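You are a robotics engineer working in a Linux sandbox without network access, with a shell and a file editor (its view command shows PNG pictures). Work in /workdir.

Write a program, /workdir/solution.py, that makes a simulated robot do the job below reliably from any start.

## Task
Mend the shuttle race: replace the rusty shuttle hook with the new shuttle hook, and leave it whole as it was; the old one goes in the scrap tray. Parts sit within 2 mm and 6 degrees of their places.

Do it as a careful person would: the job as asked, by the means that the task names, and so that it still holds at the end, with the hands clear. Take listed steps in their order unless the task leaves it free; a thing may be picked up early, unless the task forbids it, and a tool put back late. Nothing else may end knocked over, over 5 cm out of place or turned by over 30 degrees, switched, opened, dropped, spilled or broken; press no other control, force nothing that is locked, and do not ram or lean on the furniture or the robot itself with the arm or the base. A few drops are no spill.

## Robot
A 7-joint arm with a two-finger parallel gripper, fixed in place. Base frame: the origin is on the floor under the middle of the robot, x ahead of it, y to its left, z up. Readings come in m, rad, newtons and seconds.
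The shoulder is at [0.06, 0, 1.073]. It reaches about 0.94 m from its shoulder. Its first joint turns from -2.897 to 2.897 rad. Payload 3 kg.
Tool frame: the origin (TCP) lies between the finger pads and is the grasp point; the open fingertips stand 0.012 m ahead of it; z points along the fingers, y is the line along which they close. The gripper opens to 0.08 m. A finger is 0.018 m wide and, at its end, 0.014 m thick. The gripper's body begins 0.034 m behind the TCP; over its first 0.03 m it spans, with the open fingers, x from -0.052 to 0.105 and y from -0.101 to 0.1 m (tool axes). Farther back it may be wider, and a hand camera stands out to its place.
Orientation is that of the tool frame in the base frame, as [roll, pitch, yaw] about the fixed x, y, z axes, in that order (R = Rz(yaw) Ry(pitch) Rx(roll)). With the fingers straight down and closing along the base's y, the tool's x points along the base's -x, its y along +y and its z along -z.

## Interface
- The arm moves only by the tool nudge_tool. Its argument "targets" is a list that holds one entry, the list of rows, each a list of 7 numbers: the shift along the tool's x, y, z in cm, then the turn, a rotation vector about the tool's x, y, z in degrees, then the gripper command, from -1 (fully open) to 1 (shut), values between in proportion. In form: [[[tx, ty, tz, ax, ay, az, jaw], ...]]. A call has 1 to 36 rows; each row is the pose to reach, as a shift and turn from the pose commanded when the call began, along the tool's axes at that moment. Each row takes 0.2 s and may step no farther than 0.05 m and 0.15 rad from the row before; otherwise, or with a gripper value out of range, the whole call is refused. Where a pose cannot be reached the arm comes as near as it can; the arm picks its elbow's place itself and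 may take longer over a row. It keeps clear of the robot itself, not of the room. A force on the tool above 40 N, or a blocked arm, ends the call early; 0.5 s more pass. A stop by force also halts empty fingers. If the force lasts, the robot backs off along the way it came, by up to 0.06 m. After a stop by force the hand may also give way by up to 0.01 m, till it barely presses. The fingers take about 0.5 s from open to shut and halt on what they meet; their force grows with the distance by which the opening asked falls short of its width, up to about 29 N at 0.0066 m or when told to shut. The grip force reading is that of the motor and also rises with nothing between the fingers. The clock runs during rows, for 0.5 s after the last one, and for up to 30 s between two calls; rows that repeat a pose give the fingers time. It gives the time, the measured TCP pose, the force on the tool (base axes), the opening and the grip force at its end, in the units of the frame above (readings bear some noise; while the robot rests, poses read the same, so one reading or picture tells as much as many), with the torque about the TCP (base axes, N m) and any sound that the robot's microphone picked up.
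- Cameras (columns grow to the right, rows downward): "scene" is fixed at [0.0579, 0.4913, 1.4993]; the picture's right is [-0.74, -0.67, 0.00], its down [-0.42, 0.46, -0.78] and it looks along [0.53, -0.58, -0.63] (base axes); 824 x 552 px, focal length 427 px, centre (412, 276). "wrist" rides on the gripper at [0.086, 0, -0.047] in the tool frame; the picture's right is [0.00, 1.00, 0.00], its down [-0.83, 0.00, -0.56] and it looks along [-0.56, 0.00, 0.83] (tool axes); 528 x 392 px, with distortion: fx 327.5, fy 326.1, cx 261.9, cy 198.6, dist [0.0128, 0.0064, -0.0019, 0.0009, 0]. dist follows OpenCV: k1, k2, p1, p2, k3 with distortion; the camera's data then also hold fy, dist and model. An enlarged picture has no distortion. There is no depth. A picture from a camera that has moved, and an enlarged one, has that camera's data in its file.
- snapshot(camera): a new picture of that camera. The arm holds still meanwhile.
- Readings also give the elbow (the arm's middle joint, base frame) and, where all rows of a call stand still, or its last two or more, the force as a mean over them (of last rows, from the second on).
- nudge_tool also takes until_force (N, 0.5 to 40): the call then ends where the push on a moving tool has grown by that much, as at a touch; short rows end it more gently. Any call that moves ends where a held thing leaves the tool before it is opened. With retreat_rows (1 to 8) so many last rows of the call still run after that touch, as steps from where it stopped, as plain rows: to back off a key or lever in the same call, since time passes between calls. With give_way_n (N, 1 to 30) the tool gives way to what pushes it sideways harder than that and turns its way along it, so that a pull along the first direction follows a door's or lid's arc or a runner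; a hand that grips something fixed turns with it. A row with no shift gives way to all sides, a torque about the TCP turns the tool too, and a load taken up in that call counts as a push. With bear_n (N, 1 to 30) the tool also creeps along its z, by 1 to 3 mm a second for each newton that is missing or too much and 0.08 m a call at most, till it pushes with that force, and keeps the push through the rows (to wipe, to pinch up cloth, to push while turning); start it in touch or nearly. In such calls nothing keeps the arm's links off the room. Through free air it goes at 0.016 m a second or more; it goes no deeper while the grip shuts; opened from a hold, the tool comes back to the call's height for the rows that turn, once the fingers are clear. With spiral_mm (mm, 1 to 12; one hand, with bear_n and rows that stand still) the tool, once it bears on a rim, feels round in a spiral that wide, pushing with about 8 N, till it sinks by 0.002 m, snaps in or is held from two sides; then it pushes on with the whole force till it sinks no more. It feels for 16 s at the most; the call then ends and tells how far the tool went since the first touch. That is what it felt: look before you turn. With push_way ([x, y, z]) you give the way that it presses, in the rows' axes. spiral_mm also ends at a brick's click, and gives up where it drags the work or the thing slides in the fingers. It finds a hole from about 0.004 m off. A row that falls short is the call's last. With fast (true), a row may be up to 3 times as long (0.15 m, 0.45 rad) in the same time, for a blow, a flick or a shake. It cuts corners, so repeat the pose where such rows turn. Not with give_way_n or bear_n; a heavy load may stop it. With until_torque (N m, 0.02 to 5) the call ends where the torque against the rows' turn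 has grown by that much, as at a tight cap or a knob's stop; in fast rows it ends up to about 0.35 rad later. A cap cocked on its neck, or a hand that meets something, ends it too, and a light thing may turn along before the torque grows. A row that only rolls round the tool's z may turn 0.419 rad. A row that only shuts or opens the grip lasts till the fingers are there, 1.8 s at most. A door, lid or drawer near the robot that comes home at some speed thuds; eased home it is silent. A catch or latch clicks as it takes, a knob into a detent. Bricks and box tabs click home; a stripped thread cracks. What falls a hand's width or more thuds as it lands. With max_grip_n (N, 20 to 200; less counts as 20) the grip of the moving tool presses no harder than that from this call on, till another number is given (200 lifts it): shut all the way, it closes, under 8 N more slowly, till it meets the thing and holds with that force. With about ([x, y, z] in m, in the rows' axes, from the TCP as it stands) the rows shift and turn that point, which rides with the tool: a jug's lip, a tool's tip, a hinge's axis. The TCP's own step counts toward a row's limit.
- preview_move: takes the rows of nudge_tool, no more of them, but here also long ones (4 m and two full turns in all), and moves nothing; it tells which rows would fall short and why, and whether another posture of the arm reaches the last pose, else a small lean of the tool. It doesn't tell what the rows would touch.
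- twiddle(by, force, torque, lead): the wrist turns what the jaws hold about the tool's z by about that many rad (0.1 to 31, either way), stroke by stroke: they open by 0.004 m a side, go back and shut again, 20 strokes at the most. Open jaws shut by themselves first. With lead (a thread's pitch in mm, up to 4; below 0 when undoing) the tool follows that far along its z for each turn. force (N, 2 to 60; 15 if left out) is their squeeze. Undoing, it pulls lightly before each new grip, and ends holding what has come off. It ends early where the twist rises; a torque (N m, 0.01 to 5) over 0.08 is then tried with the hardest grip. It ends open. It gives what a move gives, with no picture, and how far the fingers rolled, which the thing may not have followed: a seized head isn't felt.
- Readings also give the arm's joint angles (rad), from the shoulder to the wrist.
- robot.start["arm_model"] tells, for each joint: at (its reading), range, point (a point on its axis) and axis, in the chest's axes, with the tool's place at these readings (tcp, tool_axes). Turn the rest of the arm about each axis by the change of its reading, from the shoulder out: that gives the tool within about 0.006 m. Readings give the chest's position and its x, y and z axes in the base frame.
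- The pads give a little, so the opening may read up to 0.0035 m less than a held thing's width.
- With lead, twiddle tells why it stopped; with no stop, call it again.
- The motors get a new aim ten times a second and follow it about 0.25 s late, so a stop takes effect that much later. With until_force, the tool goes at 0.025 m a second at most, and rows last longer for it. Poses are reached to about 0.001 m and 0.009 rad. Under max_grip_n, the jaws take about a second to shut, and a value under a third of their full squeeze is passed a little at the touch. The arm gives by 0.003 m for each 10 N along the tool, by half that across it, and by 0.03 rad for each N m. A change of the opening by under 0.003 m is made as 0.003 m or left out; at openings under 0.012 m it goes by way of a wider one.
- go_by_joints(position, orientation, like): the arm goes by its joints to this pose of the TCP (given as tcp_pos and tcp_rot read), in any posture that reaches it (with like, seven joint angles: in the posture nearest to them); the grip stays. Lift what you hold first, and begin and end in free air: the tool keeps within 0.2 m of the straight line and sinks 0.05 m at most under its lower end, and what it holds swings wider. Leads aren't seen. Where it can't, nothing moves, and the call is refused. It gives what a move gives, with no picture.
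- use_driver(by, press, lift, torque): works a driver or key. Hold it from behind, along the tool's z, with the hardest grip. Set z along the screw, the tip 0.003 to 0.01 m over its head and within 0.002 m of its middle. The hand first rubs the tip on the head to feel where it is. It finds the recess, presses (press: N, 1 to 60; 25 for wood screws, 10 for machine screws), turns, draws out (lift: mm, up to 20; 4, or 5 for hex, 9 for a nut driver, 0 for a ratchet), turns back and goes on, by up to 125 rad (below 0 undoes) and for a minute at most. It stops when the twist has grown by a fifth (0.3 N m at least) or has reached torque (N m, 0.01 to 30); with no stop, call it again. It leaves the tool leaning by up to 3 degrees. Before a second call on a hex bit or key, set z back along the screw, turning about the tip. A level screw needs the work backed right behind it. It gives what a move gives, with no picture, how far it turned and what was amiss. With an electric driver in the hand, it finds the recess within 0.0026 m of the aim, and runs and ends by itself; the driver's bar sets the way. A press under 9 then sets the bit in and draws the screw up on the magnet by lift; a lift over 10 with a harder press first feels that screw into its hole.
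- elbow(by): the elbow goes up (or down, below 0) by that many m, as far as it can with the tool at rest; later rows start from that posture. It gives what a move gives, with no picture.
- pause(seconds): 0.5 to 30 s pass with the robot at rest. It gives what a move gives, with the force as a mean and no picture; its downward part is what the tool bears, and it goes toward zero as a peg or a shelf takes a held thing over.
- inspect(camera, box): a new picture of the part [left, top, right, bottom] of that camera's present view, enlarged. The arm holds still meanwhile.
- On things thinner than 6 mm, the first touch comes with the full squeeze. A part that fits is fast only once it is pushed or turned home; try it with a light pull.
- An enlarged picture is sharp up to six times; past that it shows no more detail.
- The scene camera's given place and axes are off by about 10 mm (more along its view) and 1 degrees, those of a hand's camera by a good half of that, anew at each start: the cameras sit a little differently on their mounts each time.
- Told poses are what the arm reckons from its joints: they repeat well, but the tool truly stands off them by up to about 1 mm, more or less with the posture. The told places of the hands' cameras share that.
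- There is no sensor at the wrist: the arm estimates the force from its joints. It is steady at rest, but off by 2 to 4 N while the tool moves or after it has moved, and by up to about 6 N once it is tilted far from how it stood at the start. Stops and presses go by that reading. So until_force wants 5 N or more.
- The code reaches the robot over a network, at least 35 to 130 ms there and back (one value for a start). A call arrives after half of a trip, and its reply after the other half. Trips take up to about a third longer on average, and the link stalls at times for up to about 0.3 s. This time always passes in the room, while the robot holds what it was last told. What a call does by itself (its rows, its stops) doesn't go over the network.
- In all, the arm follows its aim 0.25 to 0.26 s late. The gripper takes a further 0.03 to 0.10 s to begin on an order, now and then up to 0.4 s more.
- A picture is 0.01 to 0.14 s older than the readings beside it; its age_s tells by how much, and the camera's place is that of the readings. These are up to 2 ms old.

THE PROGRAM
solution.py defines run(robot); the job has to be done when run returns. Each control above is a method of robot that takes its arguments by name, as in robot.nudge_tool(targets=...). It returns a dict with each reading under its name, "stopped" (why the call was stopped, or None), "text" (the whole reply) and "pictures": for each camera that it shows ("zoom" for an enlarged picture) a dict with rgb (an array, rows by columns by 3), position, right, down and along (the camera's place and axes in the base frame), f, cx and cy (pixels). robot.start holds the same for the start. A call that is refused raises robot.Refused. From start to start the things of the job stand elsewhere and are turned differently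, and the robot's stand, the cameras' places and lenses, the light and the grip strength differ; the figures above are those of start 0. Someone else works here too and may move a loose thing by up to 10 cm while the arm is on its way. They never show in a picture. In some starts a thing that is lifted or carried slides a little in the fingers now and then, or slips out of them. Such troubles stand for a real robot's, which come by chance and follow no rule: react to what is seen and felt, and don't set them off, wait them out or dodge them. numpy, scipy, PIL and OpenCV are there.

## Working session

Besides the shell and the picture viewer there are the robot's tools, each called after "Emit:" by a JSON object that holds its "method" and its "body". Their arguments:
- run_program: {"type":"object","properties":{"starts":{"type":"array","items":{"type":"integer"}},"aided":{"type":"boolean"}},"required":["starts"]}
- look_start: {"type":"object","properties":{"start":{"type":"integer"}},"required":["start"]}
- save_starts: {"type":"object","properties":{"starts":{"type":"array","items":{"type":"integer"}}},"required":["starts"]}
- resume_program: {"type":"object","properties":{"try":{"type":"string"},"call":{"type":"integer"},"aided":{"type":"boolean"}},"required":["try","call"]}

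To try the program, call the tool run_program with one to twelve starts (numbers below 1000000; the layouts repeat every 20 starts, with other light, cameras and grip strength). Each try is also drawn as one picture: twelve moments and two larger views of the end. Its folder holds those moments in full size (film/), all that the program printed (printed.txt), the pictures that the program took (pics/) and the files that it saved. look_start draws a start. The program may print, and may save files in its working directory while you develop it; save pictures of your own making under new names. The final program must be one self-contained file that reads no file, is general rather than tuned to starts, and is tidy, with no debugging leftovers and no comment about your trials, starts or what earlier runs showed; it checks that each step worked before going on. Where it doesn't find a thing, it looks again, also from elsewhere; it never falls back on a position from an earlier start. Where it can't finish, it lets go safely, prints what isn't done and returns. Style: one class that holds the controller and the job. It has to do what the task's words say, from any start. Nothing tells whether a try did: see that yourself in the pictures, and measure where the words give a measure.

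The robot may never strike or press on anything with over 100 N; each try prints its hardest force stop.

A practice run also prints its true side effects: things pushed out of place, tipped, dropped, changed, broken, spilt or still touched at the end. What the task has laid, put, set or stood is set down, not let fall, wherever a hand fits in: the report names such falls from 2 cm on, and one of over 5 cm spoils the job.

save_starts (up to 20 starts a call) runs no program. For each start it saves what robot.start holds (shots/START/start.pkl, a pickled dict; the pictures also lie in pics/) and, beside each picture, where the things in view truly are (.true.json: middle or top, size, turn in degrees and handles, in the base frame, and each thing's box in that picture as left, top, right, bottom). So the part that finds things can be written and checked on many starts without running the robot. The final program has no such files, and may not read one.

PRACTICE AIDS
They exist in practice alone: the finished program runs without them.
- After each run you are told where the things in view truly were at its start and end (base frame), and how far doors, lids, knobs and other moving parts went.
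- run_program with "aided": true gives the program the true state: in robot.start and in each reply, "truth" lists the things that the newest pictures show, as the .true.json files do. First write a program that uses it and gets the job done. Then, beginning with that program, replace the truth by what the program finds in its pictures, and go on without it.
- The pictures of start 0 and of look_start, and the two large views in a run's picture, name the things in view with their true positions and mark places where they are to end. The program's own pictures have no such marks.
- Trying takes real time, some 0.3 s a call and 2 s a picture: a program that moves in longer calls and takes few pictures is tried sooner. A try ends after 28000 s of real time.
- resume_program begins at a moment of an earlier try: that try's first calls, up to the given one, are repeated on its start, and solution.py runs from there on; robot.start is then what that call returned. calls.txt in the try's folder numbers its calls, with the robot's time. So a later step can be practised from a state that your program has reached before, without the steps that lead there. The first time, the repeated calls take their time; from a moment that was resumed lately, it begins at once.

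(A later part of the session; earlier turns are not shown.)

```bash
cd /workdir; cat src/e_arm.py
```

```text
    # Arm

    def read(self, reply):
        self.tool = np.eye(4)
        self.tool[:3, :3] = Rotation.from_euler('xyz', reply['tcp_rot']).as_matrix()
        self.tool[:3, 3] = 1000 * np.asarray(reply['tcp_pos']) + self.bias
        self.opening = 1000 * reply['gripper_width']
        self.force, self.elbow = np.asarray(reply['force']), 1000 * np.asarray(reply['elbow'])
        heard = str(reply.get('heard'))
        if 'snap' in heard or 'pop' in heard:
            self.snapped = heard.rfind('snap') > heard.rfind('pop')

    def nudge(self, changes, **limits):
        """Run rows, each a pose in the tool's present axes. Tells whether they ran to their end."""
        rows = [[*(change[:3, 3] / 10).tolist(),
                 *Rotation.from_matrix(change[:3, :3]).as_rotvec(degrees=True).tolist(), self.jaw]
                for change in changes]
        reply = self.robot.nudge_tool(targets=[rows], **limits)
        self.read(reply)
        if self.held and self.opening < PARTS[self.held].width / 2:
            name, self.held = self.held, None
            self.at[name] = self.tool @ self.grip
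            raise RuntimeError(f'the {name} slipped out of the fingers')
        return not reply['stopped']

    def fingers(self, opening, **limits):
        self.jaw = 1 - opening / 40
        if abs(self.opening - opening) > 2:
            self.nudge([np.eye(4)] * 2, **limits)

    @staticmethod
    def bearing(pose):
        return np.degrees(np.arctan2(pose[1, 3] - SHOULDER[1], pose[0, 3] - SHOULDER[0]))

    def stance(self, pose):
        """A tool pose as place, heading and lean; the heading is counted within the last joint's range."""
        lean = np.array([pose[1, 2], -pose[0, 2]])
        lean *= tilt_of(pose) / (norm(lean) + 1e-12)
        heading, bearing = yaw_of(moved(pose, [0, 0, 0, *-lean, 0])), self.bearing(pose)
        return np.array([*pose[:3, 3], bearing + 45 + (heading - bearing - 45) % 360, *lean])

    @staticmethod
    def pose_of(stance):
        return moved(level(*stance[:4]) @ FINGERS_DOWN, [0, 0, 0, *stance[4:], 0])

    def path(self, start, goal, step):
        a, b = self.stance(start), self.stance(goal)
        count = int(max(norm((b - a)[:3]) / step, norm((b - a)[3:]) / 6)) + 1
        return [self.pose_of(a + (b - a) * (k + 1) / count) for k in range(count)]

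    def move(self, goal, step=25.0, feel=False):
        """A straight move; with feel it ends at the first touch. Tells whether it went all the way."""
        path = self.path(self.tool, goal, step)
        limits = {'until_force': 6.0} if feel else {}
        return all(self.nudge([inv(self.tool) @ pose for pose in path[k:k + 24]], **limits)
                   for k in range(0, len(path), 24))

    def rise(self, height, step, **limits):
        """Go straight up, or down, from the pose last commanded."""
        count = int(abs(height) / step) + 1
        return self.nudge([level(*self.tool[2, :3] * height * (k + 1) / count) for k in range(count)], **limits)

    def lower(self, depth, step=1.5):
        """Go straight down till something is touched. Tells whether the whole depth was free."""
        return self.rise(-depth, step, until_force=6.0)

    @staticmethod
    def at_height(pose, z):
        return level(0, 0, z - pose[2, 3]) @ pose

    def depth(self, pose):
        """How far below its TCP the hand, at a pose, reaches with what it holds."""
        boxes = np.vstack([HAND_BOXES, self.finger_boxes(self.opening), *([box] for box in self.screens())])
        return (boxes * -pose[2, :3]).max(1).sum(1).max()

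    def over(self, pose):
        """The pose above a grasp from which it is looked at."""
        return self.at_height(pose, max(pose[2, 3] + 45, self.table + CARRY_HEIGHT + 11 + self.depth(pose)))

    def travel(self, goal):
        """Rise, cross and come down to a goal; the hand turns over the mat's middle where that leaves more room."""
        clear = self.table + CARRY_HEIGHT + max(self.depth(self.tool), self.depth(goal))
        start, end = self.stance(self.tool), self.stance(goal)
        if norm((end - start)[:2]) < 4 and norm((end - start)[3:]) < 8:
            routes = [[end]]
        else:
            low = max(clear, min(start[2], end[2]))
            leave, arrive = start.copy(), end.copy()
            leave[2], arrive[2] = max(start[2], low), max(end[2], low)
            routes = [[leave, arrive, end]]
            for share in (0.3, 0.6, 1.0):
                for near in (leave, arrive):
                    hub = near[:2] + share * (self.mat[:2, 3] - near[:2])
                    routes.append([leave, [*hub, *leave[2:]], [*hub, *arrive[2:]], arrive, end])
        plans = []
        for route in routes:
            stops = [self.tool] + [self.pose_of(np.array(stance)) for stance in route]
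            legs = [(b, min(self.clearance(pose, self.tall, self.opening) for pose in self.path(a, b, 15)))
                    for a, b in zip(stops, stops[1:]) if not np.allclose(a, b, atol=1e-3)]
            plans.append((sum(max(0, 15 - room) ** 2 + 4 for _, room in legs), legs))
        for stop, room in min(plans, key=lambda plan: plan[0])[1]:
            if not self.move(stop, 20 if self.held else 30, feel=room < 12):
                raise RuntimeError('the hand met something on its way')
        if norm((goal - self.tool)[:3, 3]) > 20:
            raise RuntimeError('the arm fell short of its goal')

    def behind_mast(self):
        forearm, mast = self.tool[:2, 3] - self.elbow[:2], MAST - self.elbow[:2]
        return self.tool[0, 3] < SHOULDER[0] and np.linalg.det([forearm, mast]) < 80 * norm(forearm)

    def pass_mast(self):
        """Bring the arm from behind the robot's camera mast to its front: away from it, over its top and down."""
        for bearing, reach, height, lean, joints in OVER_MAST:
            hand = moved(level(reach, 0, height, 180) @ FINGERS_DOWN, [0, 0, 0, 0, -lean, 0])
            pose = level(*SHOULDER, bearing) @ hand
            try:
                self.read(self.robot.go_by_joints(
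                    position=(pose[:3, 3] / 1000).tolist(), like=list(joints),
                    orientation=Rotation.from_matrix(pose[:3, :3]).as_euler('xyz').tolist()))
            except self.robot.Refused:
                continue
        if self.behind_mast() or tilt_of(self.tool) > 5:
            raise RuntimeError('the arm did not get past the mast')

    def look(self, pose=None, half=50.0):
        """A picture from the hand, enlarged to half mm round a pose. It also tells the readings' bias."""
        size = np.array([528, 392])
        box = np.array([0, 0, *size])
        if pose is not None:
            lens = self.robot.start['pictures']['wrist']
            x, y, z = self.to_camera(self, pose)[:3, 3]
            z = max(z, 30.0)
            extent = np.minimum(size * half * lens['f'] / z / size[1], size / 2)
            centre = np.clip([lens['cx'] + lens['f'] * x / z, lens['cy'] + lens['f'] * y / z], extent, size - extent)
            box = np.rint([*centre - extent, *centre + extent])
        reply = self.robot.inspect(camera='wrist', box=[int(side) for side in box])
        view = self.view_of(reply['pictures']['zoom'], self.opening)
        self.bias += 0.2 * (view.tool - self.tool)[:3, 3]
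        self.tool = view.tool
        return view

    # Room and reach

    def reach_margin(self, pose):
        """How far a tool pose lies within the reach of the arm and the range of its last joint."""
        wrist = pose[:3, 3] - 210.4 * pose[:3, 2] - SHOULDER
        along = wrist @ pose[:3, 2]
        stretch = np.hypot(along, norm(wrist - along * pose[:3, 2]) - 88)
        heading = self.stance(pose)[3] - self.bearing(pose)
        return min(719.4 - stretch, heading - 66, 384 - tilt_of(pose) * 0.7 - heading)

    def clearance(self, pose, points, *openings, cap=15.0):
        """The least distance from the hand, at a pose and its openings, to the points; below 0 where they meet."""
        points = carried(inv(pose), points)
        points = points[(abs(points[:, :2]) < 105 + cap).all(1) & (points[:, 2] < 12 + cap)]
        if not len(points):
            return cap
        boxes = np.vstack([HAND_BOXES, *map(self.finger_boxes, openings)])
        outside = np.maximum(boxes[:, None, 0] - points, points - boxes[:, None, 1])
        return min(cap, (norm(np.maximum(outside, 0), axis=-1) + np.minimum(outside.max(-1), 0)).min())

    def obstacles(self, name, on_race=False):
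        """Points on all that stands about, but for the named part and, for work on the race, what is seated."""
        plate = np.array([(x, y, PLATE_TOP) for x in np.linspace(-55, 55, 12) for y in np.linspace(-42.5, 42.5, 10)])
        points = [self.tall] + [carried(self.at['block'], piece) for piece in (plate, PLATE, POSTS, BLOCK[::3])]
        if not on_race:
            points.append(carried(self.at['block'], arc(25.5, 41, pitch=5)))
        for other, pose in self.at.items():
            if other not in (name, 'block') and not (on_race and other in self.seated):
                points.append(carried(pose, THINGS[other].outline[::2]))
        return np.vstack(points)

    def seat(self, name):
        return self.at['block'] @ level(0, 0, PARTS[name].seat)

    def fitness(self, pose, name, points):
        """How well the hand fits at a pose: 0 with room all round, below -10 where it touches or can't reach."""
        return (self.clearance(pose, points, PARTS[name].width, PARTS[name].gape, cap=10) - 10
                + 5 * min(self.reach_margin(pose) - 3, self.reach_margin(self.over(pose)) - 1, 0))

    def fits_race(self, name, grip):
        """Whether a part that is held so can be set into the race, and let go of there."""
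        tool, part = self.seat(name) @ inv(grip), PARTS[name]
        return (tilt_of(tool) < 5 and self.fitness(tool, name, self.obstacles(name, True)) > -20
                and self.clearance(tool, carried(self.at['block'], POSTS), part.width, part.gape) > 1.5)

    @staticmethod
    def grip_on(part, heading, lean):
        """The tool's pose on a part, with the fingers leaning about their closing line and ending above its foot."""
        return level(0, 0, part.grip + abs(lean) / 14, heading) @ moved(FINGERS_DOWN, [0, 0, 0, 0, -lean, 0])

    def plan_grasp(self, name, place):
        """The tool pose that best takes a part and, if it is bound for the race, also sets it in."""
        part, pose = PARTS[name], self.at[name]
        here, there = self.obstacles(name, self.above_race(name)), self.obstacles(name, True)
        turns = {*part.turns, *(range(-180, 180, 6) if part.round else ())}
        options = []
        for turn, lean in product(sorted(turns), range(-45, 46, 15) if tilt_of(pose) > TIPPED else [0]):
            grip = self.grip_on(part, turn - 90, lean)
            tool = pose @ grip
            fit = self.fitness(tool, name, here)
            merit = fit + 2 * min(fit + 9, 0) - abs(self.stance(tool)[3] - self.stance(self.tool)[3]) / 150
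            merit -= 0 if turn in part.turns else 8
            merit -= sum(2 for failed in self.failed_turns if abs(wrap(turn - failed)) < 15)
            if tilt_of(pose) > TIPPED:
                merit -= tilt_of(tool) / 8 + abs(lean) / 12 + 5 * max(self.table + self.depth(tool) - tool[2, 3], 0)
            elif place == 'race' or name in self.seated:
                merit += max(self.fitness(self.seat(name) @ grip, name, there), -12) / 1.5 - abs(turn) / 50
                merit -= 0 if self.fits_race(name, inv(grip)) else 5
            options.append((merit, turn, tool))
        if max(self.reach_margin(option[2]) for option in options) < 2:
            return self.plan_stretch(name, here)
        _, self.turn, tool = max(options, key=lambda option: option[0])
        return tool

    def plan_stretch(self, name, points):
        """A grasp with the fingers leaning outward, for a part beyond the upright hand's reach."""
        part, pose = PARTS[name], self.at[name]
        points = points[norm(points[:, :2] - pose[:2, 3], axis=1) < 190]
        bearing, options = self.bearing(pose), []
        for lean, side, short in product(range(6, 53, 2), range(-40, 11, 2), (0, 3)):
            tool = level(*pose[:3, 3], bearing + side) @ level(-short, 0, -0.5) @ self.grip_on(part, 0, lean)
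            if self.reach_margin(tool) > 2:
                room = self.clearance(tool, points, part.gape, cap=6)
                options.append((room - lean / 8 - short / 3 - abs(side) / 20, tool))
        if not options:
            raise RuntimeError(f'the {name} lies out of reach')
        return max(options, key=lambda option: option[0])[1]

    def block_may_go(self, pose):
        """Whether the block can be shifted to a pose: the race is open, and the place is free and within reach."""
        points = np.vstack([self.tall] + [carried(self.at[name], THINGS[name].outline)
                                          for name in self.at if name not in ('block', *self.seated)])
        gap = (abs(carried(inv(pose), points)[:, :2]) - PLATE_HALF).max(1).min()
        tool = level(*pose[:2, 3], self.table + PARTS['race ring'].rim, self.bearing(pose) + 180) @ FINGERS_DOWN
        return 'race ring' not in self.seated and gap > 3 and self.reach_margin(tool) > 3

    def plan_way_out(self, name, grasp):
        """Where to shift the block if it hems in the grasp of a part on the mat, else None."""
        def room(pose):
            return self.clearance(grasp, carried(pose, BLOCK), PARTS[name].gape, cap=8)

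        block = self.at['block']
        if room(block) > 1 or self.place_of(name) != 'mat':
            return None
        poses = [level(*polar(shift, angle, 0)) @ block for shift in (8, 16, 24) for angle in range(0, 360, 20)]
        return max((pose for pose in poses if room(pose) > 3 and self.block_may_go(pose)),
                   key=lambda pose: room(pose) - norm(pose - block) / 4, default=None)

    def plan_parking(self, name, free):
        """A pose on free mat for the held part, near the race and turned much as it will be set in."""
        part, points = PARTS[name], self.obstacles(name)
        middle = len(free) // 2

        def cells(places):
            column, row = np.clip(np.rint(carried(inv(self.mat), places)[..., :2] / 2).astype(int) + middle,
                                  0, 2 * middle).T
            return row.T, column.T

        for other, pose in self.at.items():
            if other != name:
                shape = np.column_stack(cells(carried(pose, THINGS[other].outline))[::-1])
                cv2.fillConvexPoly(free, cv2.convexHull(shape.astype('i4')), 0)
        room = 2 * cv2.distanceTransform(free, cv2.DIST_L2, 5)
        rows, columns = np.nonzero(room[::4, ::4] > 14)
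        spots = carried(self.mat, np.column_stack([8 * columns - 2 * middle, 8 * rows - 2 * middle, 0 * rows]))
        spots[:, 2] = self.table
        cost = norm(spots[:, :2] - self.at['block'][:2, 3], axis=1) / 40
        cost += np.maximum(norm(spots - SHOULDER, axis=1) - 830, 0) / 2
        if 'new hook' not in (name, *self.seated):
            cost += np.maximum(120 - norm(spots - self.at['new hook'][:3, 3], axis=1), 0) / 15
        options = []
        for turn in range(-180, 180, 15):
            turned = level(0, 0, 0, yaw_of(self.at['block']) + turn)
            margin = room[cells(spots[:, None] + carried(turned, part.outline[::3]))].min(1)
            merit = np.minimum(margin, 16) - 16 - cost - abs(turn) / 25
            options += [(merit[k], level(*spots[k]) @ turned) for k in np.nonzero(margin > 5)[0]]
        best, choice = -np.inf, None
        for merit, pose in sorted(options, key=lambda option: -option[0]):
            if merit <= best:
                break
            fit = self.fitness(pose @ inv(self.grip), name, points)
            if fit > -9 and merit + fit > best:
                best, choice = merit + fit, pose
        if choice is None:
            raise RuntimeError(f'there is no room on the mat for the {name}')
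        return choice
```

```bash
cd /workdir; cat src/f_find.py
```

```text
    # Finding things

    def colour_fits(self, view, name, pose):
        """Whether a thing at this pose has its colour: a blue ring, a red tray, a brown or a bright hook."""
        patch = {'race ring': arc(23, 10), 'tray': TRAY, 'new hook': arc(8, 2.8), 'rusty hook': arc(8, 2.8)}.get(name)
        if patch is None:
            return True
        pixels = self.pixels(view, self.to_camera(view, pose), patch[self.unhidden(view, pose, patch)])
        if not len(pixels):
            return True
        red, green, blue = np.median(self.sample(view, pixels[None])[0], axis=0) + 5
        rusty = red > 1.25 * green
        return {'race ring': blue > 1.25 * red, 'tray': red > 1.4 * green, 'new hook': not rusty}.get(name, rusty)

    def with_foot(self, view, name, pose):
        """A part's outline together with the stretch of its lower edge that faces the camera."""
        foot = PARTS[name].foot
        eye = (inv(self.to_camera(view, pose))[:3, 3] - foot[:, :3])[:, :2]
        facing = (eye * foot[:, :2]).sum(1) > 0.4 * norm(eye, axis=1) * norm(foot[:, :2], axis=1)
        return np.vstack([PARTS[name].outline, foot[facing]])

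    def block_outline(self, view, pose):
        """The block's edges but for those behind the race; with the bare race's lip, or with a ring that is fast."""
        sight = inv(self.to_camera(view, pose))[:3, 3] - BLOCK[:, :3]
        passing = BLOCK[:, :2] + sight[:, :2] * np.maximum(42 - BLOCK[:, 2:3], 0) / sight[:, 2:]
        pieces = [BLOCK[norm(passing, axis=1) > 29]]
        if 'race ring' not in self.seated:
            pieces.append(CUP)
        elif self.held or 'bobbin' in self.seated:
            pieces.append(RING + [0, 0, PARTS['race ring'].seat, 0, 0, 0])
        return np.vstack(pieces)

    def fit_thing(self, view, name, start, reaches, tipped=False):
        """A thing's pose fitted from a start, and its share of matched edge; only a tipped one may rise or lean."""
        outline = THINGS[name].outline
        if name == 'block':
            outline = self.block_outline(view, start)
        elif name in PARTS and (tipped or start[2, 3] < self.table + PLATE_TOP + 2):
            outline = self.with_foot(view, name, start)
        spread = [3, 3, *((5, 6, 6) if tipped else (0.2, 0.05, 0.05)), 0.01 if THINGS[name].round else 5]
        pose, match = self.refine(view, outline, start, spread, reaches, self.screens())
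        return pose, match * self.colour_fits(view, name, pose)

    def spot(self, view, name, about, radius, swing=180):
        """The best pose of a thing in the plane of about, within radius and swing of it; and its match."""
        thing = THINGS[name]
        step = 170 / norm(thing.outline[:, :2], axis=1).max() * (0.5 if radius < 40 else 1)
        count = 0 if thing.round else int(swing / step)
        turns = [level(0, 0, 0, step * k) for k in range(-count, count + 1)]
        reaches = (1.5, 0.8, 0.5, 0.3, 0.3) if radius < 40 else (3, 2, 1, 0.5)
        return self.best_fit(lambda start: self.fit_thing(view, name, start, reaches, tilt_of(about) > TIPPED),
                             [about, *self.scan(view, thing.outline, about, radius, turns)])

    def spot_tipped(self, view, name, radius):
        """The best pose of a part that leans on something, within radius of its last place; and its match."""
        part, marked = PARTS[name], view
        if name == 'race ring':
            blue = np.clip(view.image[..., 2:] - 1.15 * view.image[..., :2].max(-1, keepdims=True), 0, 12)
            marked = SimpleNamespace(**dict(vars(view), image=np.repeat(2 * blue, 3, -1)))
        yaws = [yaw_of(self.at[name])] if part.round else range(0, 360, 10)
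        tilts = range(-60, 61, 10) if name == 'race ring' else range(-30, 31, 15)
        turns = [moved(level(0, 0, 0, yaw), [0, 0, 0, *tip, 0])
                 for tip in product(tilts, tilts) if norm(tip) < 1.15 * max(tilts) for yaw in yaws]
        starts = [pose for height in (4, 16, 28, 40) for pose in self.scan(
            marked, part.outline, level(*self.at[name][:2, 3], self.table + height), radius, turns, cell=0.7)]
        return self.best_fit(lambda start: self.fit_thing(view, name, start, (3, 2, 1.5, 1, 0.6, 0.4), True),
                             starts, np.diag([4, 4, 9, 10, 10, 0])[:5], rounds=3)

    def screens(self):
        """The box, in tool axes, that the held part hides."""
        if not self.held:
            return []
        part = PARTS[self.held]
        points = carried(self.grip, np.vstack([part.outline, part.foot]))
        return [(points.min(0), points.max(0))]

    def set_block(self, pose):
        for name in self.seated:
            self.at[name] = pose @ inv(self.at['block']) @ self.at[name]
        self.at['block'] = pose

    def upright(self, pose, height):
        return level(*pose[:2, 3], self.table + height, yaw_of(pose))

    def measure_block(self, view):
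        pose, match = self.spot(view, 'block', self.upright(self.at['block'], 0), 20, 15)
        if match < 0.45:
            raise RuntimeError('the race block is not where it was')
        self.set_block(pose)

    def above_race(self, name):
        offset = (inv(self.at['block']) @ self.at[name])[:3, 3]
        return norm(offset[:2]) < 15 and offset[2] > PLATE_TOP and tilt_of(self.at[name]) < TIPPED

    def lies_clear(self, name):
        """Whether no other loose part lies on a part, under it or against it."""
        edges = {other: carried(self.at[other], PARTS[other].outline)[:, :2] for other in PARTS}
        return all(norm(edges[name][:, None] - edges[other], axis=-1).min() > 3
                   for other in PARTS if other not in (name, *self.seated))

    def place_of(self, name):
        """Where a part was last seen to rest: 'race', 'tray' or 'mat', else None."""
        pose = self.at[name]
        offset = inv(self.at['block'] @ level(0, 0, PARTS[name].seat)) @ pose
        square = PARTS[name].round or abs(yaw_of(offset)) < 3.5
        if norm(offset[:2, 3]) < 1.5 and abs(offset[2, 3]) < 1.9 and tilt_of(offset) < 2.5 and square:
            return 'race'
        if (abs((inv(self.at['tray']) @ pose)[:3, 3]) < (32, 27, 12)).all():
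            return 'tray'
        flat = abs(pose[2, 3] - self.table) < 2.5 and tilt_of(pose) < TIPPED
        return 'mat' if flat and self.lies_clear(name) else None

    def measure(self, name):
        """Look at a part from where the hand is and bring its pose up to date."""
        on_race = self.above_race(name)
        view = self.look(self.at['block'] @ level(0, 0, 38) if on_race else self.at[name], 42 if on_race else 45)
        if on_race:
            self.measure_block(view)
        pose, match = self.spot(view, name, self.at[name], 20)
        if match < 0.62 or tilt_of(pose) > TIPPED:
            tipped, fit = self.spot_tipped(view, name, 20)
            if fit > max(match + 0.05, 0.65):
                pose, match = tipped, fit
        if match < (0.65 if tilt_of(pose) > TIPPED else 0.5):
            raise RuntimeError(f'the {name} is not where it was')
        self.at[name] = pose

    def measure_hold(self, view, lifted=True):
        """Bring the held part's pose in the hand up to date; it may have ridden up, slid down or tipped."""
        part = PARTS[self.held]
        outline = self.with_foot(view, self.held, view.tool @ self.grip) if lifted else part.outline
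        turn = 0.01 if part.round else 2

        def fit(slide, tip, spread):
            start = view.tool @ moved(np.eye(4), [0, 0, slide, 0, tip, 0]) @ self.grip
            pose, match = self.refine(view, outline, start, spread, axes=view.tool)
            return pose, match - 0.01 * abs(slide) - 0.003 * abs(tip)

        pose, match = max((fit(slide, 0, [0.3, 0.4, 0.6, 0.03, 0.7 if lifted else 0.1, turn])
                           for slide in (0, -1, 1, -2, 2)), key=lambda result: result[1])
        if lifted and match < 0.55:
            pose, match = max([(pose, match + 0.05)] + [
                fit(slide, tip, [0.7, 0.5, 1.5, 0.3, 4, 2 * turn])
                for slide in (-2, 0, 2, 4, 6) for tip in (-12, -5, 0, 5, 12)], key=lambda result: result[1])
        if match < 0.35:
            raise RuntimeError(f'the {self.held} has shifted in the fingers')
        self.grip = inv(view.tool) @ pose

    # Getting to know the bench

    def mat_in(self, picture):
        """The middle of the green mat in a picture from any camera, or None."""
        axis = np.arange(-1000, 1000, 4.0)
        grid = np.stack([*np.meshgrid(axis, axis), np.full((len(axis), len(axis)), self.table)], -1)
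        view = self.view_of(picture)
        to_camera = inv(view.tool @ MOUNT)
        pixels = self.pixels(view, to_camera, grid)
        green = self.is_green(self.sample(view, pixels)) & self.inside(view, pixels) & (norm(grid - SHOULDER, axis=-1) > 350)
        green = cv2.morphologyEx(green.astype('u1'), cv2.MORPH_OPEN, np.ones((4, 4), 'u1'))
        count, labels, stats, _ = cv2.connectedComponentsWithStats(green)
        if count < 2 or stats[1:, 4].max() * 16 < 15000:
            return None
        return cv2.minAreaRect(grid[labels == 1 + stats[1:, 4].argmax()][:, :2].astype('f4'))[0]

    def overlook(self, middle, ahead, aside=0.0):
        """A tool pose high on the near side of a point, with the camera looking outward over it."""
        above = level(*middle, self.table + 312, self.bearing(level(*middle, 0)))
        ahead = min(ahead, 730 - norm(np.subtract(middle, SHOULDER[:2])))
        return above @ level(ahead, aside, 0, 180) @ FINGERS_DOWN

    def find_mat(self):
        """Find the mat in the scene picture, or else by sweeping the hand's camera round."""
        if not self.move(self.at_height(self.tool, max(self.tool[2, 3], self.table + 312))):
            raise RuntimeError('the hand met something on its way')
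        middle, bearing = self.mat_in(self.robot.start['pictures']['scene']), self.bearing(self.tool)
        for turn in (0, 35, 70, 105, -35, -70):
            if middle is None:
                self.move(self.overlook(SHOULDER[:2] + polar(650, bearing + turn, 0)[:2], -200))
                middle = (self.mat_in(self.robot.snapshot(camera='scene')['pictures']['scene'])
                          or self.mat_in(self.robot.inspect(camera='wrist', box=[0, 0, 528, 392])['pictures']['zoom']))
        if middle is None:
            raise RuntimeError('the mat was not found')
        self.mat = level(*middle, self.table)

    def overview(self):
        """A wide view of the mat, each time from another place."""
        self.travel(self.overlook(self.mat[:2, 3], *next(self.viewpoints)))
        return self.look()

    def find_fingers(self):
        """Place the camera on the hand by the look of the finger pads; gives the view that was used."""
        self.fingers(13)
        view = self.look(self.tool @ level(9, 0, 3), 26)
        outline, options = self.pad_outline(view.opening), []
        dark, bright = (mirrored(line((view.opening / 2 + y, 5, 0), (view.opening / 2 + y, 8, 0))) for y in (6, 11.5))
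        for depth in range(-15, 16, 5):
            for pose in self.scan(view, outline, view.tool @ PAD_FACE @ level(0, 0, depth), 30, count=2):
                start = self.to_camera(view, pose)
                shift, (match,) = self.align(lambda d: [(view, moved(start, [*d, 0, 0, 0]), outline)],
                                             [5, 5, 5], (1.5, 1, 0.6, 0.4, 0.3))
                face = moved(start, [*shift, 0, 0, 0])
                pad, steel = (self.sample(view, self.pixels(view, face, strip)[None]).mean(-1) for strip in (dark, bright))
                options.append((match * (steel > 1.5 * (pad + 5)).all(), face))
        match, face = max(options, key=lambda option: option[0])
        if match < 0.25:
            raise RuntimeError('the finger pads were not made out')
        self.lens = face @ inv(PAD_FACE)
        self.fingers(80)
        return view

    def calibrate(self, pad_views, race_views, reaches):
        """Fit the camera's mount and focal length, and the block's pose, to views of the pads and the whole race.

        Each view of the race starts from its own best fit; the shifts between the views are then fitted away.
        """
        lens, block = self.lens, self.at['block']
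        race = np.vstack([BLOCK] + [PARTS[name].outline + [0, 0, PARTS[name].seat, 0, 0, 0]
                                    for name in ('race ring', 'bobbin case')])
        shown = [race[self.unhidden(view, block, race)] for view in race_views]
        shifts = []
        for view in race_views:
            own, _ = self.best_fit(lambda start: self.refine(view, race, start, [3, 3, 1, 0.02, 0.02, 0.02]),
                                   [self.spot(view, 'block', block, 10, 0)[0]])
            shifts += list((own - block)[:3, 3])

        def changed(d):
            return (np.diag([1 + d[6] / 100, 1 + d[6] / 100, 1, 1]) @ moved(np.eye(4), d[:6]) @ lens,
                    moved(block, [*d[7:10], 0, 0, d[10]]))

        def sights(d):
            new_lens, new_block = changed(d)
            return ([(view, new_lens @ PAD_FACE, self.pad_outline(view.opening + d[11] * (view.opening < 70)))
                     for view in pad_views]
                    + [(view, new_lens @ inv(view.tool) @ level(*shift) @ new_block, outline)
                       for view, outline, shift in zip(race_views, shown, d[12:].reshape(-1, 3))])

        spread = [3, 3, 3, 1, 1, 1, 0.1, 5, 5, 5, 2, 0.3] + [0.2] * len(shifts)
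        change, matches = self.align(sights, spread, reaches, np.array([0] * 12 + shifts))
        if min(matches[len(pad_views):]) < 0.4 or abs(change[12:]).max() > 1.5:
            raise RuntimeError('the views of the race do not agree')
        self.lens, block = changed(change)
        self.set_block(block)
        self.table = block[2, 3]

    def find_race(self, view):
        """Find the whole race: the ring gives its place and the horn of the case its turn."""
        options = []
        for rise in (0, -15, 15):
            ring, ring_match = self.spot(view, 'race ring', self.upright(self.mat, 34 + rise), 220)
            case, _ = self.spot(view, 'bobbin case', ring @ level(0, 0, 4), 10)
            block, match = self.spot(view, 'block', case @ level(0, 0, -38), 10, 8)
            options.append(((match + ring_match) / 2 - abs(rise) / 300, block))
        match, block = max(options, key=lambda option: option[0])
        if match < 0.4:
            raise RuntimeError('the race was not found')
        self.at = {'block': block, **{name: block @ level(0, 0, PARTS[name].seat) for name in self.seated}}

    def map_mat(self, views):
        """Chart the mat, and the tall things round it."""
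        green, self.mat = 0, self.upright(self.mat, 0)
        for view in views:
            image, shown, _ = self.flat(view, self.mat, 260, 2)
            green = green | (self.is_green(image) & shown)
        green = cv2.morphologyEx(green.astype('u1'), cv2.MORPH_OPEN, np.ones((5, 5), 'u1'))
        _, labels, stats, _ = cv2.connectedComponentsWithStats(green)
        sizes = stats[:, 4] * (np.arange(len(stats)) > 0)
        outline = cv2.convexHull(np.argwhere((sizes > sizes.max() / 5)[labels])[:, ::-1].astype('i4'))
        self.free = cv2.fillConvexPoly(np.zeros_like(green), outline, 1)
        tall = self.tall_things(views, self.table)
        cells = (carried(inv(self.mat), tall)[:, :2] + 260) / 2
        self.tall = tall[[cv2.pointPolygonTest(outline, cell.tolist(), False) < 0 for cell in cells]]

    def over_support(self, pose):
        return any((abs((inv(self.at[name]) @ pose)[:2, 3]) < THINGS[name].outline[:, :2].max(0)).all()
                   for name in ('tray', 'block'))

    def search(self, view, name):
        """The best pose in a wide view for a thing on the mat, in the tray or on the block, and its match."""
        yaw = yaw_of(self.at.get(name, self.mat))
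        options = [self.spot(view, name, level(*self.mat[:2, 3], self.table, yaw), 240,
                             {'block': 85, 'tray': 90}.get(name, 180))]
        if name in PARTS:
            options = [] if self.over_support(options[0][0]) else options
            for support, height, radius in (('tray', TRAY_FLOOR, 40), ('block', PLATE_TOP, 55),
                                            ('block', PARTS[name].seat, 10), ('block', PARTS[name].rim, 15)):
                options.append(self.spot(view, name, level(*self.at[support][:2, 3], self.table + height, yaw), radius))
        return max(options, key=lambda fit: fit[1])

    def find_loose(self, views, name):
        """Search the views for a thing, also for a part tipped where it was lost, and add views till it is found."""
        fits = []
        for index in range(len(VIEWPOINTS)):
            if index == len(views):
                views.append(self.overview())
            fits.append(self.search(views[index], name))
            if index > 1 and name in PARTS and name in self.at:
                pose, match = self.spot_tipped(self.look(self.upright(self.at[name], 20), 90), name, 70)
                fits.append((pose, match - 0.05))
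            pose, match = max(fits, key=lambda fit: fit[1])
            if index and match > (0.5 if name == 'block' else 0.62):
                return self.set_block(pose) if name == 'block' else self.at.update({name: pose})
        raise RuntimeError(f'the {name} was not found')

    def survey(self):
        """Find the bench and the things on it, and calibrate the hand's camera."""
        self.lens, self.table = inv(MOUNT), BENCH_HEIGHT
        if self.behind_mast() or tilt_of(self.tool) > 5:
            self.pass_mast()
        self.find_mat()
        self.travel(self.overlook(self.mat[:2, 3], *VIEWPOINTS[0]))
        narrow = self.find_fingers()
        views = [self.overview() for _ in range(5)]
        self.find_race(views[0])
        self.calibrate([narrow, views[0]], views[:4], (3, 2, 1.5, 1, 0.6, 0.4, 0.3))
        self.map_mat(views)
        for name in ('tray', 'new hook'):
            self.find_loose(views, name)
        above = self.over(self.plan_grasp('bobbin case', 'mat'))
        inward = np.array(polar(1, self.bearing(above) + 180, 0))
        close = []
        for shift in (90 * inward + [0, 0, 110], 45 * inward, 22 * above[:3, 0] - [0, 0, 22], np.zeros(3)):
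            self.travel(level(*shift) @ above)
            close.append(self.look(self.at['block'] @ level(0, 0, 38), 48))
        self.measure_block(close[-1])
        self.calibrate([narrow, views[0]], close, (0.6, 0.4, 0.3, 0.3))
```

```bash
cd /workdir; cat src/c_vision.py src/d_map.py; cat dev/tail.py dev/res.py dev/e1.py
```

```text
class ShuttleRace:
    """The controller and the job. A step that goes wrong raises RuntimeError and is tried again."""

    def __init__(self, robot):
        self.robot = robot
        self.lens = inv(MOUNT)
        self.table = BENCH_HEIGHT
        self.at = {}
        self.seated = ['rusty hook', 'race ring', 'bobbin', 'bobbin case']
        self.held, self.grip = None, None
        self.turn, self.failed_turns = 0, []
        self.mat, self.free, self.tall = None, None, np.zeros((0, 3))
        self.jaw, self.snapped, self.bias = -1.0, False, np.zeros(3)
        self.viewpoints = cycle(VIEWPOINTS)
        self.read(robot.start)

    # Pictures

    @staticmethod
    def view_of(picture, opening=80.0):
        camera = np.eye(4)
        axes = np.column_stack([picture['right'], picture['down'], picture['along']])
        camera[:3, :3] = Rotation.from_matrix(axes).as_matrix()
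        camera[:3, 3] = 1000 * np.asarray(picture['position'])
        return SimpleNamespace(
            image=cv2.GaussianBlur(picture['rgb'].astype('f4'), (0, 0), 0.9), f=picture['f'],
            centre=np.array([picture['cx'], picture['cy']]) - 0.5, tool=camera @ inv(MOUNT), opening=opening)

    def to_camera(self, view, pose):
        return self.lens @ inv(view.tool) @ pose

    @staticmethod
    def pixels(view, to_camera, points):
        seen = carried(to_camera, points)
        return view.centre + view.f * seen[..., :2] / np.maximum(seen[..., 2:], 1.0)

    @staticmethod
    def sample(view, pixels):
        return cv2.remap(view.image, pixels.astype('f4'), None, cv2.INTER_LINEAR,
                         borderMode=cv2.BORDER_REPLICATE)

    @staticmethod
    def inside(view, pixels, margin=3):
        return ((pixels > margin) & (pixels < np.array(view.image.shape[1::-1]) - 1 - margin)).all(-1)

    @staticmethod
    def finger_boxes(opening):
        half = opening / 2
        right = np.array([[[-9, half, -10], [9, half + 14, 9]], [[-7, half, 9], [7, half + 13, 12]],
                          [[-11, half, -40], [11, half + 26, -8]]])
        left = right.copy()
        left[:, :, 1] = -right[:, ::-1, 1]
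        return np.vstack([right, left])

    def unhidden(self, view, pose, points, screens=()):
        """Which points show in the view, with neither a finger nor a screen (a box in tool axes) before them."""
        eye = inv(self.lens)[:3, 3]
        rays = carried(inv(view.tool) @ pose, points) - eye + 1e-6
        free = self.inside(view, self.pixels(view, self.to_camera(view, pose), points))
        for low, high in [*self.finger_boxes(view.opening), *screens]:
            a, b = (low - 0.5 - eye) / rays, (high + 0.5 - eye) / rays
            free &= np.minimum(a, b).max(-1) > np.minimum(np.maximum(a, b).min(-1), 1.0)
        return free

    def edges(self, view, to_camera, outline, reach):
        """The picture's edges next to an outline, within reach mm: places, normals and weights."""
        at = self.pixels(view, to_camera, outline)
        along = self.pixels(view, to_camera, outline[:, :3] + 0.1 * outline[:, 3:]) - at
        along /= norm(along, axis=1, keepdims=True) + 1e-9
        normal = along[:, ::-1] * [-1, 1]
        span = max(2.0, reach * view.f / carried(to_camera, outline)[:, 2].mean())
        steps = np.arange(-np.ceil(span) - 1.5, np.ceil(span) + 1.6, 0.5)
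        across = at[:, None] + normal[:, None] * steps[:, None]
        profile = sum(self.sample(view, across + k * along[:, None]) for k in (-1.5, 0, 1.5)) / 3
        slope = norm(profile[:, 2:] - profile[:, :-2], axis=-1)
        before, here, after, steps = slope[:, :-2], slope[:, 1:-1], slope[:, 2:], steps[2:-2]
        merit = (here >= before) * (here >= after) * here / (here + 10) * np.exp(-(steps / span) ** 2)
        best = np.arange(len(at)), merit.argmax(1)
        bend = np.minimum(before[best] - 2 * here[best] + after[best], -1e-6)
        offset = steps[best[1]] + np.clip(0.25 * (before[best] - after[best]) / bend, -0.5, 0.5)
        weight = (merit[best] > 0) * self.inside(view, at) * here[best] ** 2 / (here[best] ** 2 + 16)
        return at + normal * offset[:, None], normal, weight, span

    def align(self, sights, spread, reaches, guess=0.0):
        """Fit changes, of about the given spread, that lay outlines on the edges in their pictures.

        sights(change) lists (view, to_camera, outline). Gives the change and each sight's share of matched edge.
        """
        spread = np.array(spread, float)
        change = guess + np.zeros(len(spread))
        for reach in reaches:
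            found = [self.edges(*sight, reach) for sight in sights(change)]
            weight = np.concatenate([edge[2] for edge in found])
            width = np.concatenate([np.full(len(edge[2]), max(0.6, edge[3] / 4)) for edge in found])

            def misfit(trial):
                return np.concatenate([((self.pixels(*sight) - edge[0]) * edge[1]).sum(1)
                                       for sight, edge in zip(sights(trial), found)])

            error = misfit(change)
            slope = np.column_stack([(misfit(change + 0.01 * unit) - error) / 0.01 for unit in np.eye(len(change))])
            step = 0 * change
            for _ in range(6):
                trust = weight / (1 + ((error + slope @ step) / width) ** 2) / width ** 2 / 4
                step = np.linalg.solve(slope.T * trust @ slope + np.diag(spread ** -2),
                                       -slope.T @ (trust * error) - change / spread ** 2)
            change = change + step
        matched = weight * np.exp(-(misfit(change) / 1.2) ** 2)
        ends = np.cumsum([len(edge[2]) for edge in found])[:-1]
        return change, [part.mean() for part in np.split(matched, ends)]

    def flat(self, view, pose, half, cell):
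        """The view laid out on the x-y plane of a pose, and where it really shows that plane."""
        axis = np.arange(-half, half + cell / 2, cell)
        points = np.stack([*np.meshgrid(axis, axis), np.zeros((len(axis), len(axis)))], -1)
        pixels = self.pixels(view, self.to_camera(view, pose), points)
        return self.sample(view, pixels), self.inside(view, pixels), points

    def scan(self, view, outline, about, radius, turns=(np.eye(4),), count=3, cell=0.4):
        """The poses in the plane of about, within radius of it and turned so, that fit an outline to the view best."""
        height = np.median(outline[:, 2])
        outline = outline[abs(outline[:, 2] - height) < 4]
        plane = about @ level(0, 0, height)
        eye = inv(self.to_camera(view, plane))[:3, 3]
        cell = max(cell, 0.8 * norm(eye) / view.f, radius / 150)
        casts = [turn[:2, :2].T - np.outer(turn[2, :2], eye[:2] / eye[2]) for turn in turns]
        size = int(max(norm(outline[:, :2] @ cast, axis=1).max() for cast in casts) / cell) + 2
        image, shown, points = self.flat(view, plane, radius + size * cell, cell)
        gradient = cv2.Sobel(image, -1, 1, 0) + 1j * cv2.Sobel(image, -1, 0, 1)
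        field = shown * (gradient ** 2).sum(-1) / ((abs(gradient) ** 2).sum(-1) + 30 ** 2)
        field = cv2.GaussianBlur(np.dstack([field.real, field.imag]).astype('f4'), (0, 0), 0.7)
        best, which = -1.0, 0
        for index, cast in enumerate(casts):
            column, row = np.rint(outline[:, :2] @ cast / cell).astype(int).T + size
            double = 2 * np.arctan2(*(outline[:, 3:5] @ cast).T[::-1])
            template = np.zeros((2 * size + 1, 2 * size + 1, 2), 'f4')
            np.add.at(template, (row, column), -np.column_stack([np.cos(double), np.sin(double)]) / len(row))
            score = cv2.matchTemplate(field, template, cv2.TM_CCORR)
            best, which = np.maximum(best, score), np.where(score > best, index, which)
        points = points[size:-size, size:-size]
        poses = []
        for _ in range(count):
            peak = np.unravel_index(best.argmax(), best.shape)
            poses.append(plane @ level(*points[peak]) @ turns[which[peak]] @ level(0, 0, -height))
            best[norm(points - points[peak], axis=-1) < max(2.0, radius / 20)] = -1
        return poses

    def refine(self, view, outline, pose, spread, reaches=(1.5, 0.8, 0.5, 0.3, 0.3), screens=(), axes=np.eye(4)):
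        """A pose fitted to one view, and its share of matched edge. The spread counts along axes."""
        shown = self.unhidden(view, pose, outline, screens)
        if shown.mean() < 0.2:
            return pose, 0.0
        start, to_camera = inv(axes) @ pose, self.to_camera(view, axes)
        change, (match,) = self.align(lambda d: [(view, to_camera @ moved(start, d), outline[shown])], spread, reaches)
        return axes @ moved(start, change), match

    @staticmethod
    def best_fit(fit, starts, steps=((0.9, 0, 0, 0, 0, 0), (0, 0.9, 0, 0, 0, 0)), rounds=1):
        """The best result of fit(start), over the starts and over steps to either side from the best of them."""
        best = max(map(fit, starts), key=lambda result: result[1])
        for _ in range(rounds):
            nearby = [fit(best[0] @ moved(np.eye(4), sign * np.array(step))) for step in steps for sign in (1, -1)]
            best = max([best, *nearby], key=lambda result: result[1])
        return best

    @staticmethod
    def pad_outline(opening):
        return mirrored(PAD + [opening / 2, 0, 0, 0, 0, 0])

    def tall_things(self, views, table):
        """Points of whatever stands more than 30 mm over the table, by stereo between the views."""
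        first = views[0]
        rows, columns = np.indices(first.image.shape[:2])
        to_base = inv(self.to_camera(first, np.eye(4)))
        pixels = np.dstack([columns, rows])
        rays = np.dstack([(pixels - first.centre) / first.f, np.ones(rows.shape)]) @ to_base[:3, :3].T
        eye = to_base[:3, 3]
        details = [SimpleNamespace(image=view.image - cv2.GaussianBlur(view.image, (0, 0), 4)) for view in views]
        heights = np.array([-1e5, -1000, 0, 300, 500, 600, 660, 700, *(table + np.arange(-50, 200, 6.0))])
        costs = []
        for z in heights:
            points = eye + rays * ((z - eye[2]) / np.minimum(rays[..., 2:], -0.05))
            cost = 0
            for view, detail in zip(views[1:], details[1:]):
                there = self.pixels(view, self.to_camera(view, np.eye(4)), points)
                gap = abs(self.sample(detail, there) - details[0].image).mean(-1)
                cost = cost + cv2.blur(np.where(self.inside(view, there), gap, 4).astype('f4'), (7, 7))
            costs.append(cost / (len(views) - 1))
        costs = np.array(costs)
        z, best, low = heights[costs.argmin(0)], costs.min(0), costs[heights < table + 20].min(0)
        sure = (z > table + 30) & (low > 2.2 * best + 1)
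        sure &= abs(z - cv2.medianBlur(z.astype('f4'), 5)) < 7
        sure = cv2.morphologyEx(sure.astype('u1'), cv2.MORPH_OPEN, np.ones((3, 3), 'u1')) > 0
        points = (eye + rays * ((z - eye[2]) / np.minimum(rays[..., 2], -0.05))[..., None])[sure]
        cells, counts = np.unique(np.rint(points / 6), axis=0, return_counts=True)
        return 6 * cells[counts >= 4]

    @staticmethod
    def is_green(colours):
        hue, saturation, value = np.moveaxis(cv2.cvtColor(colours / np.float32(255), cv2.COLOR_RGB2HSV), -1, 0)
        return (hue > 104) & (hue < 184) & (saturation > 0.2) & (value < 0.6)


import pickle, traceback, time as _time
np.set_printoptions(precision=2, suppress=True, linewidth=200)
def _xyz(T): return '[%.1f %.1f %.1f y%.1f t%.1f]' % (*T[:3, 3], yaw_of(T), tilt_of(T))
TRUE = {'new hook': 'new shuttle hook', 'rusty hook': 'rusty shuttle hook', 'block': 'race block', 'tray': 'scrap tray', 'bobbin': 'green bobbin'}
class Spy:
    def __init__(s, robot):
        s.r = robot; s.start = robot.start; s.Refused = robot.Refused; s.n = 0; s.truth = {}; s.last = robot.start; s.f = open('log.txt', 'w'); s.t = 0
    def log(s, *a): print('%3d %5.1f' % (s.n, s.t), *a, file=s.f, flush=True)
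    def __getattr__(s, k):
        fn = getattr(s.r, k)
        def call(**kw):
            s.n += 1; r = fn(**kw); s.last = r; s.t = r.get('time', s.t)
            t = r.get('truth')
            if t:
                if isinstance(t, dict): t = t.get('things') or sum([(v['things'] if isinstance(v, dict) else v) for v in t.values()], [])
                s.truth = {x['name']: x for x in t}
            if k == 'nudge_tool':
                rows = kw['targets'][0]
                s.log('   nudge', len(rows), np.array(rows[-1]) * [10, 10, 10, 1, 1, 1, 1], 'feel' if 'until_force' in kw else 'SPIRAL' if 'spiral_mm' in kw else '', '->', 1000 * np.array(r['tcp_pos']), 'F', r['force'], 'w', round(1000 * r['gripper_width'], 1), (r['stopped'] or '')[:70], r.get('heard') or '')
            return r
        return call
class Dev(ShuttleRace):
    def __init__(s, robot):
        s.meta = []; ShuttleRace.__init__(s, robot); s.log = robot.log
    def look(s, pose=None, half=50.0):
        v = ShuttleRace.look(s, pose, half); v.n = s.robot.n; v.truth = s.robot.truth
        v.rec = dict(n=v.n, opening=v.opening, truth=v.truth, lens=s.lens, table=s.table, held=s.held, grip=s.grip, at=dict(s.at), seated=list(s.seated), fits=[]); s.meta.append(v.rec)
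        s.log('  look', _xyz(s.tool)); return v
    def true(s, v, name):
        t = v.truth.get(TRUE.get(name, name))
        if not t: return ''
        c = 1000 * np.array(t['centre']); T = level(c[0], c[1], 1000 * t['foot_top_z'][0], t['yaw']) @ level(0, -4.2 if 'hook' in name else -12.3 if 'case' in name else 0, 0)
        return 'TRUE ' + _xyz(T)[:-5] + 't%s]' % t['tilt']
    def spot(s, v, name, about, radius, swing=180):
        p, m = ShuttleRace.spot(s, v, name, about, radius, swing); v.rec['fits'].append((name, p, m))
        rel = 'rel ' + _xyz(inv(s.at['block']) @ p) if 'block' in s.at and norm((p - s.at['block'])[:2, 3]) < 20 else ''
        s.log(' spot', v.n, name, radius, _xyz(p), 'm %.2f' % m, rel, s.true(v, name)); return p, m
    def spot_tipped(s, v, name, radius):
        p, m = ShuttleRace.spot_tipped(s, v, name, radius); v.rec['fits'].append((name, p, m))
        s.log(' tipped', v.n, name, radius, _xyz(p), 'm %.2f' % m, s.true(v, name)); return p, m
    def refine(s, *a, **k):
        r = ShuttleRace.refine(s, *a, **k); s.recent = getattr(s, 'recent', [])[-40:] + [r]; return r
    def measure_hold(s, v, lifted=True):
        g = s.grip; s.recent = []
        try: ShuttleRace.measure_hold(s, v, lifted)
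        finally:
            m = max([r[1] for r in s.recent] or [0]); wide = len(s.recent) > 5; v.rec['fits'].append((s.held, v.tool @ s.grip, m))
            s.log(' hold', v.n, 'WIDE %.2f' % max(r[1] for r in s.recent[:5]) if wide else '', s.held, 'grip', s.grip[:3, 3], 'change', (s.grip - g)[:3, 3], Rotation.from_matrix(s.grip[:3, :3] @ g[:3, :3].T).as_rotvec(degrees=True), 'm %.2f' % m, _xyz(v.tool @ s.grip), s.true(v, s.held))
    def calibrate(s, a, b, c):
        ShuttleRace.calibrate(s, a, b, c); k = norm(s.lens[0, :3]); c = inv(np.diag([1 / k, 1 / k, 1, 1]) @ s.lens)
        s.log(' CAL', (c - MOUNT)[:3, 3], Rotation.from_matrix(MOUNT[:3, :3].T @ c[:3, :3]).as_rotvec(degrees=True), 'f %.2f' % (100 * k - 100), _xyz(s.at['block']), s.true(b[-1], 'block'))
    def lower(s, depth, step=1.5):
        r = ShuttleRace.lower(s, depth, step)
        if s.held: s.log(' lower', s.held, r, 'rel', _xyz(inv(s.seat(s.held)) @ s.tool @ s.grip))
        return r
    def pick(s, name, grasp):
        s.log('PICK', name, _xyz(grasp), 'turn %.0f' % wrap(yaw_of(grasp) - yaw_of(s.at[name]) + 90), 'room %.1f reach %.1f' % (s.clearance(grasp, s.obstacles(name, s.above_race(name)), PARTS[name].gape), s.reach_margin(grasp)))
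        return ShuttleRace.pick(s, name, grasp)
    def set_down(s, pose, *a):
        t = pose @ inv(s.grip); s.log('SET', s.held, _xyz(pose), 'room %.1f reach %.1f' % (s.clearance(t, s.obstacles(s.held), PARTS[s.held].gape), s.reach_margin(t)))
        return ShuttleRace.set_down(s, pose, *a)
    def shift_block(s, pose):
        s.log('SLIDE', _xyz(s.at['block']), '->', _xyz(pose)); return ShuttleRace.shift_block(s, pose)
    def recover(s, name):
        s.log('RECOVER', name); return ShuttleRace.recover(s, name)
    def bring(s, name, place):
        s.log('BRING', name, place); ShuttleRace.bring(s, name, place)
        pickle.dump({k: getattr(s, k) for k in ('lens', 'table', 'at', 'seated', 'mat', 'free', 'tall', 'bias')}, open('state%d.pkl' % s.robot.n, 'wb'))
_print = print
def run(robot):
    spy = Spy(robot); s = Dev(spy); t0 = _time.time()
    def say(*a, **k):
        if 'file' in k: return _print(*a, **k)
        spy.log('PRINT', *a); _print(*a)
    globals()['print'] = say
    try: s.mend()
    except Exception: spy.log(traceback.format_exc()); _print(traceback.format_exc()[-600:])
    pickle.dump(dict(meta=s.meta, mat=s.mat, free=s.free, tall=s.tall, lens=s.lens, table=s.table), open('meta.pkl', 'wb'))
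    _print('calls', spy.n, 'pics', len(s.meta), 'robot s', round(spy.t), 'real s', round(_time.time() - t0))


def resumed(robot, state):
    spy = Spy(robot); s = Dev.__new__(Dev); s.meta = []; s.log = spy.log
    ShuttleRace.__init__(s, spy)
    for k, v in pickle.load(open('/workdir/runs/' + state, 'rb')).items(): setattr(s, k, v)
    spy.start = dict(robot.start); spy.start['pictures'] = {'wrist': dict(f=327.5, cx=261.9, cy=198.6)}
    s.jaw = 1 - s.opening / 40
    def say(*a, **k):
        if 'file' in k: return _print(*a, **k)
        spy.log('PRINT', *a); _print(*a)
    globals()['print'] = say
    return s
def run(robot):
    s = resumed(robot, '046_start220/state98.pkl'); s.failed_turns = []
    try: s.bring('new hook', 'race')
    except RuntimeError as e: _print(e)
    except Exception: _print(traceback.format_exc()[-800:])
```

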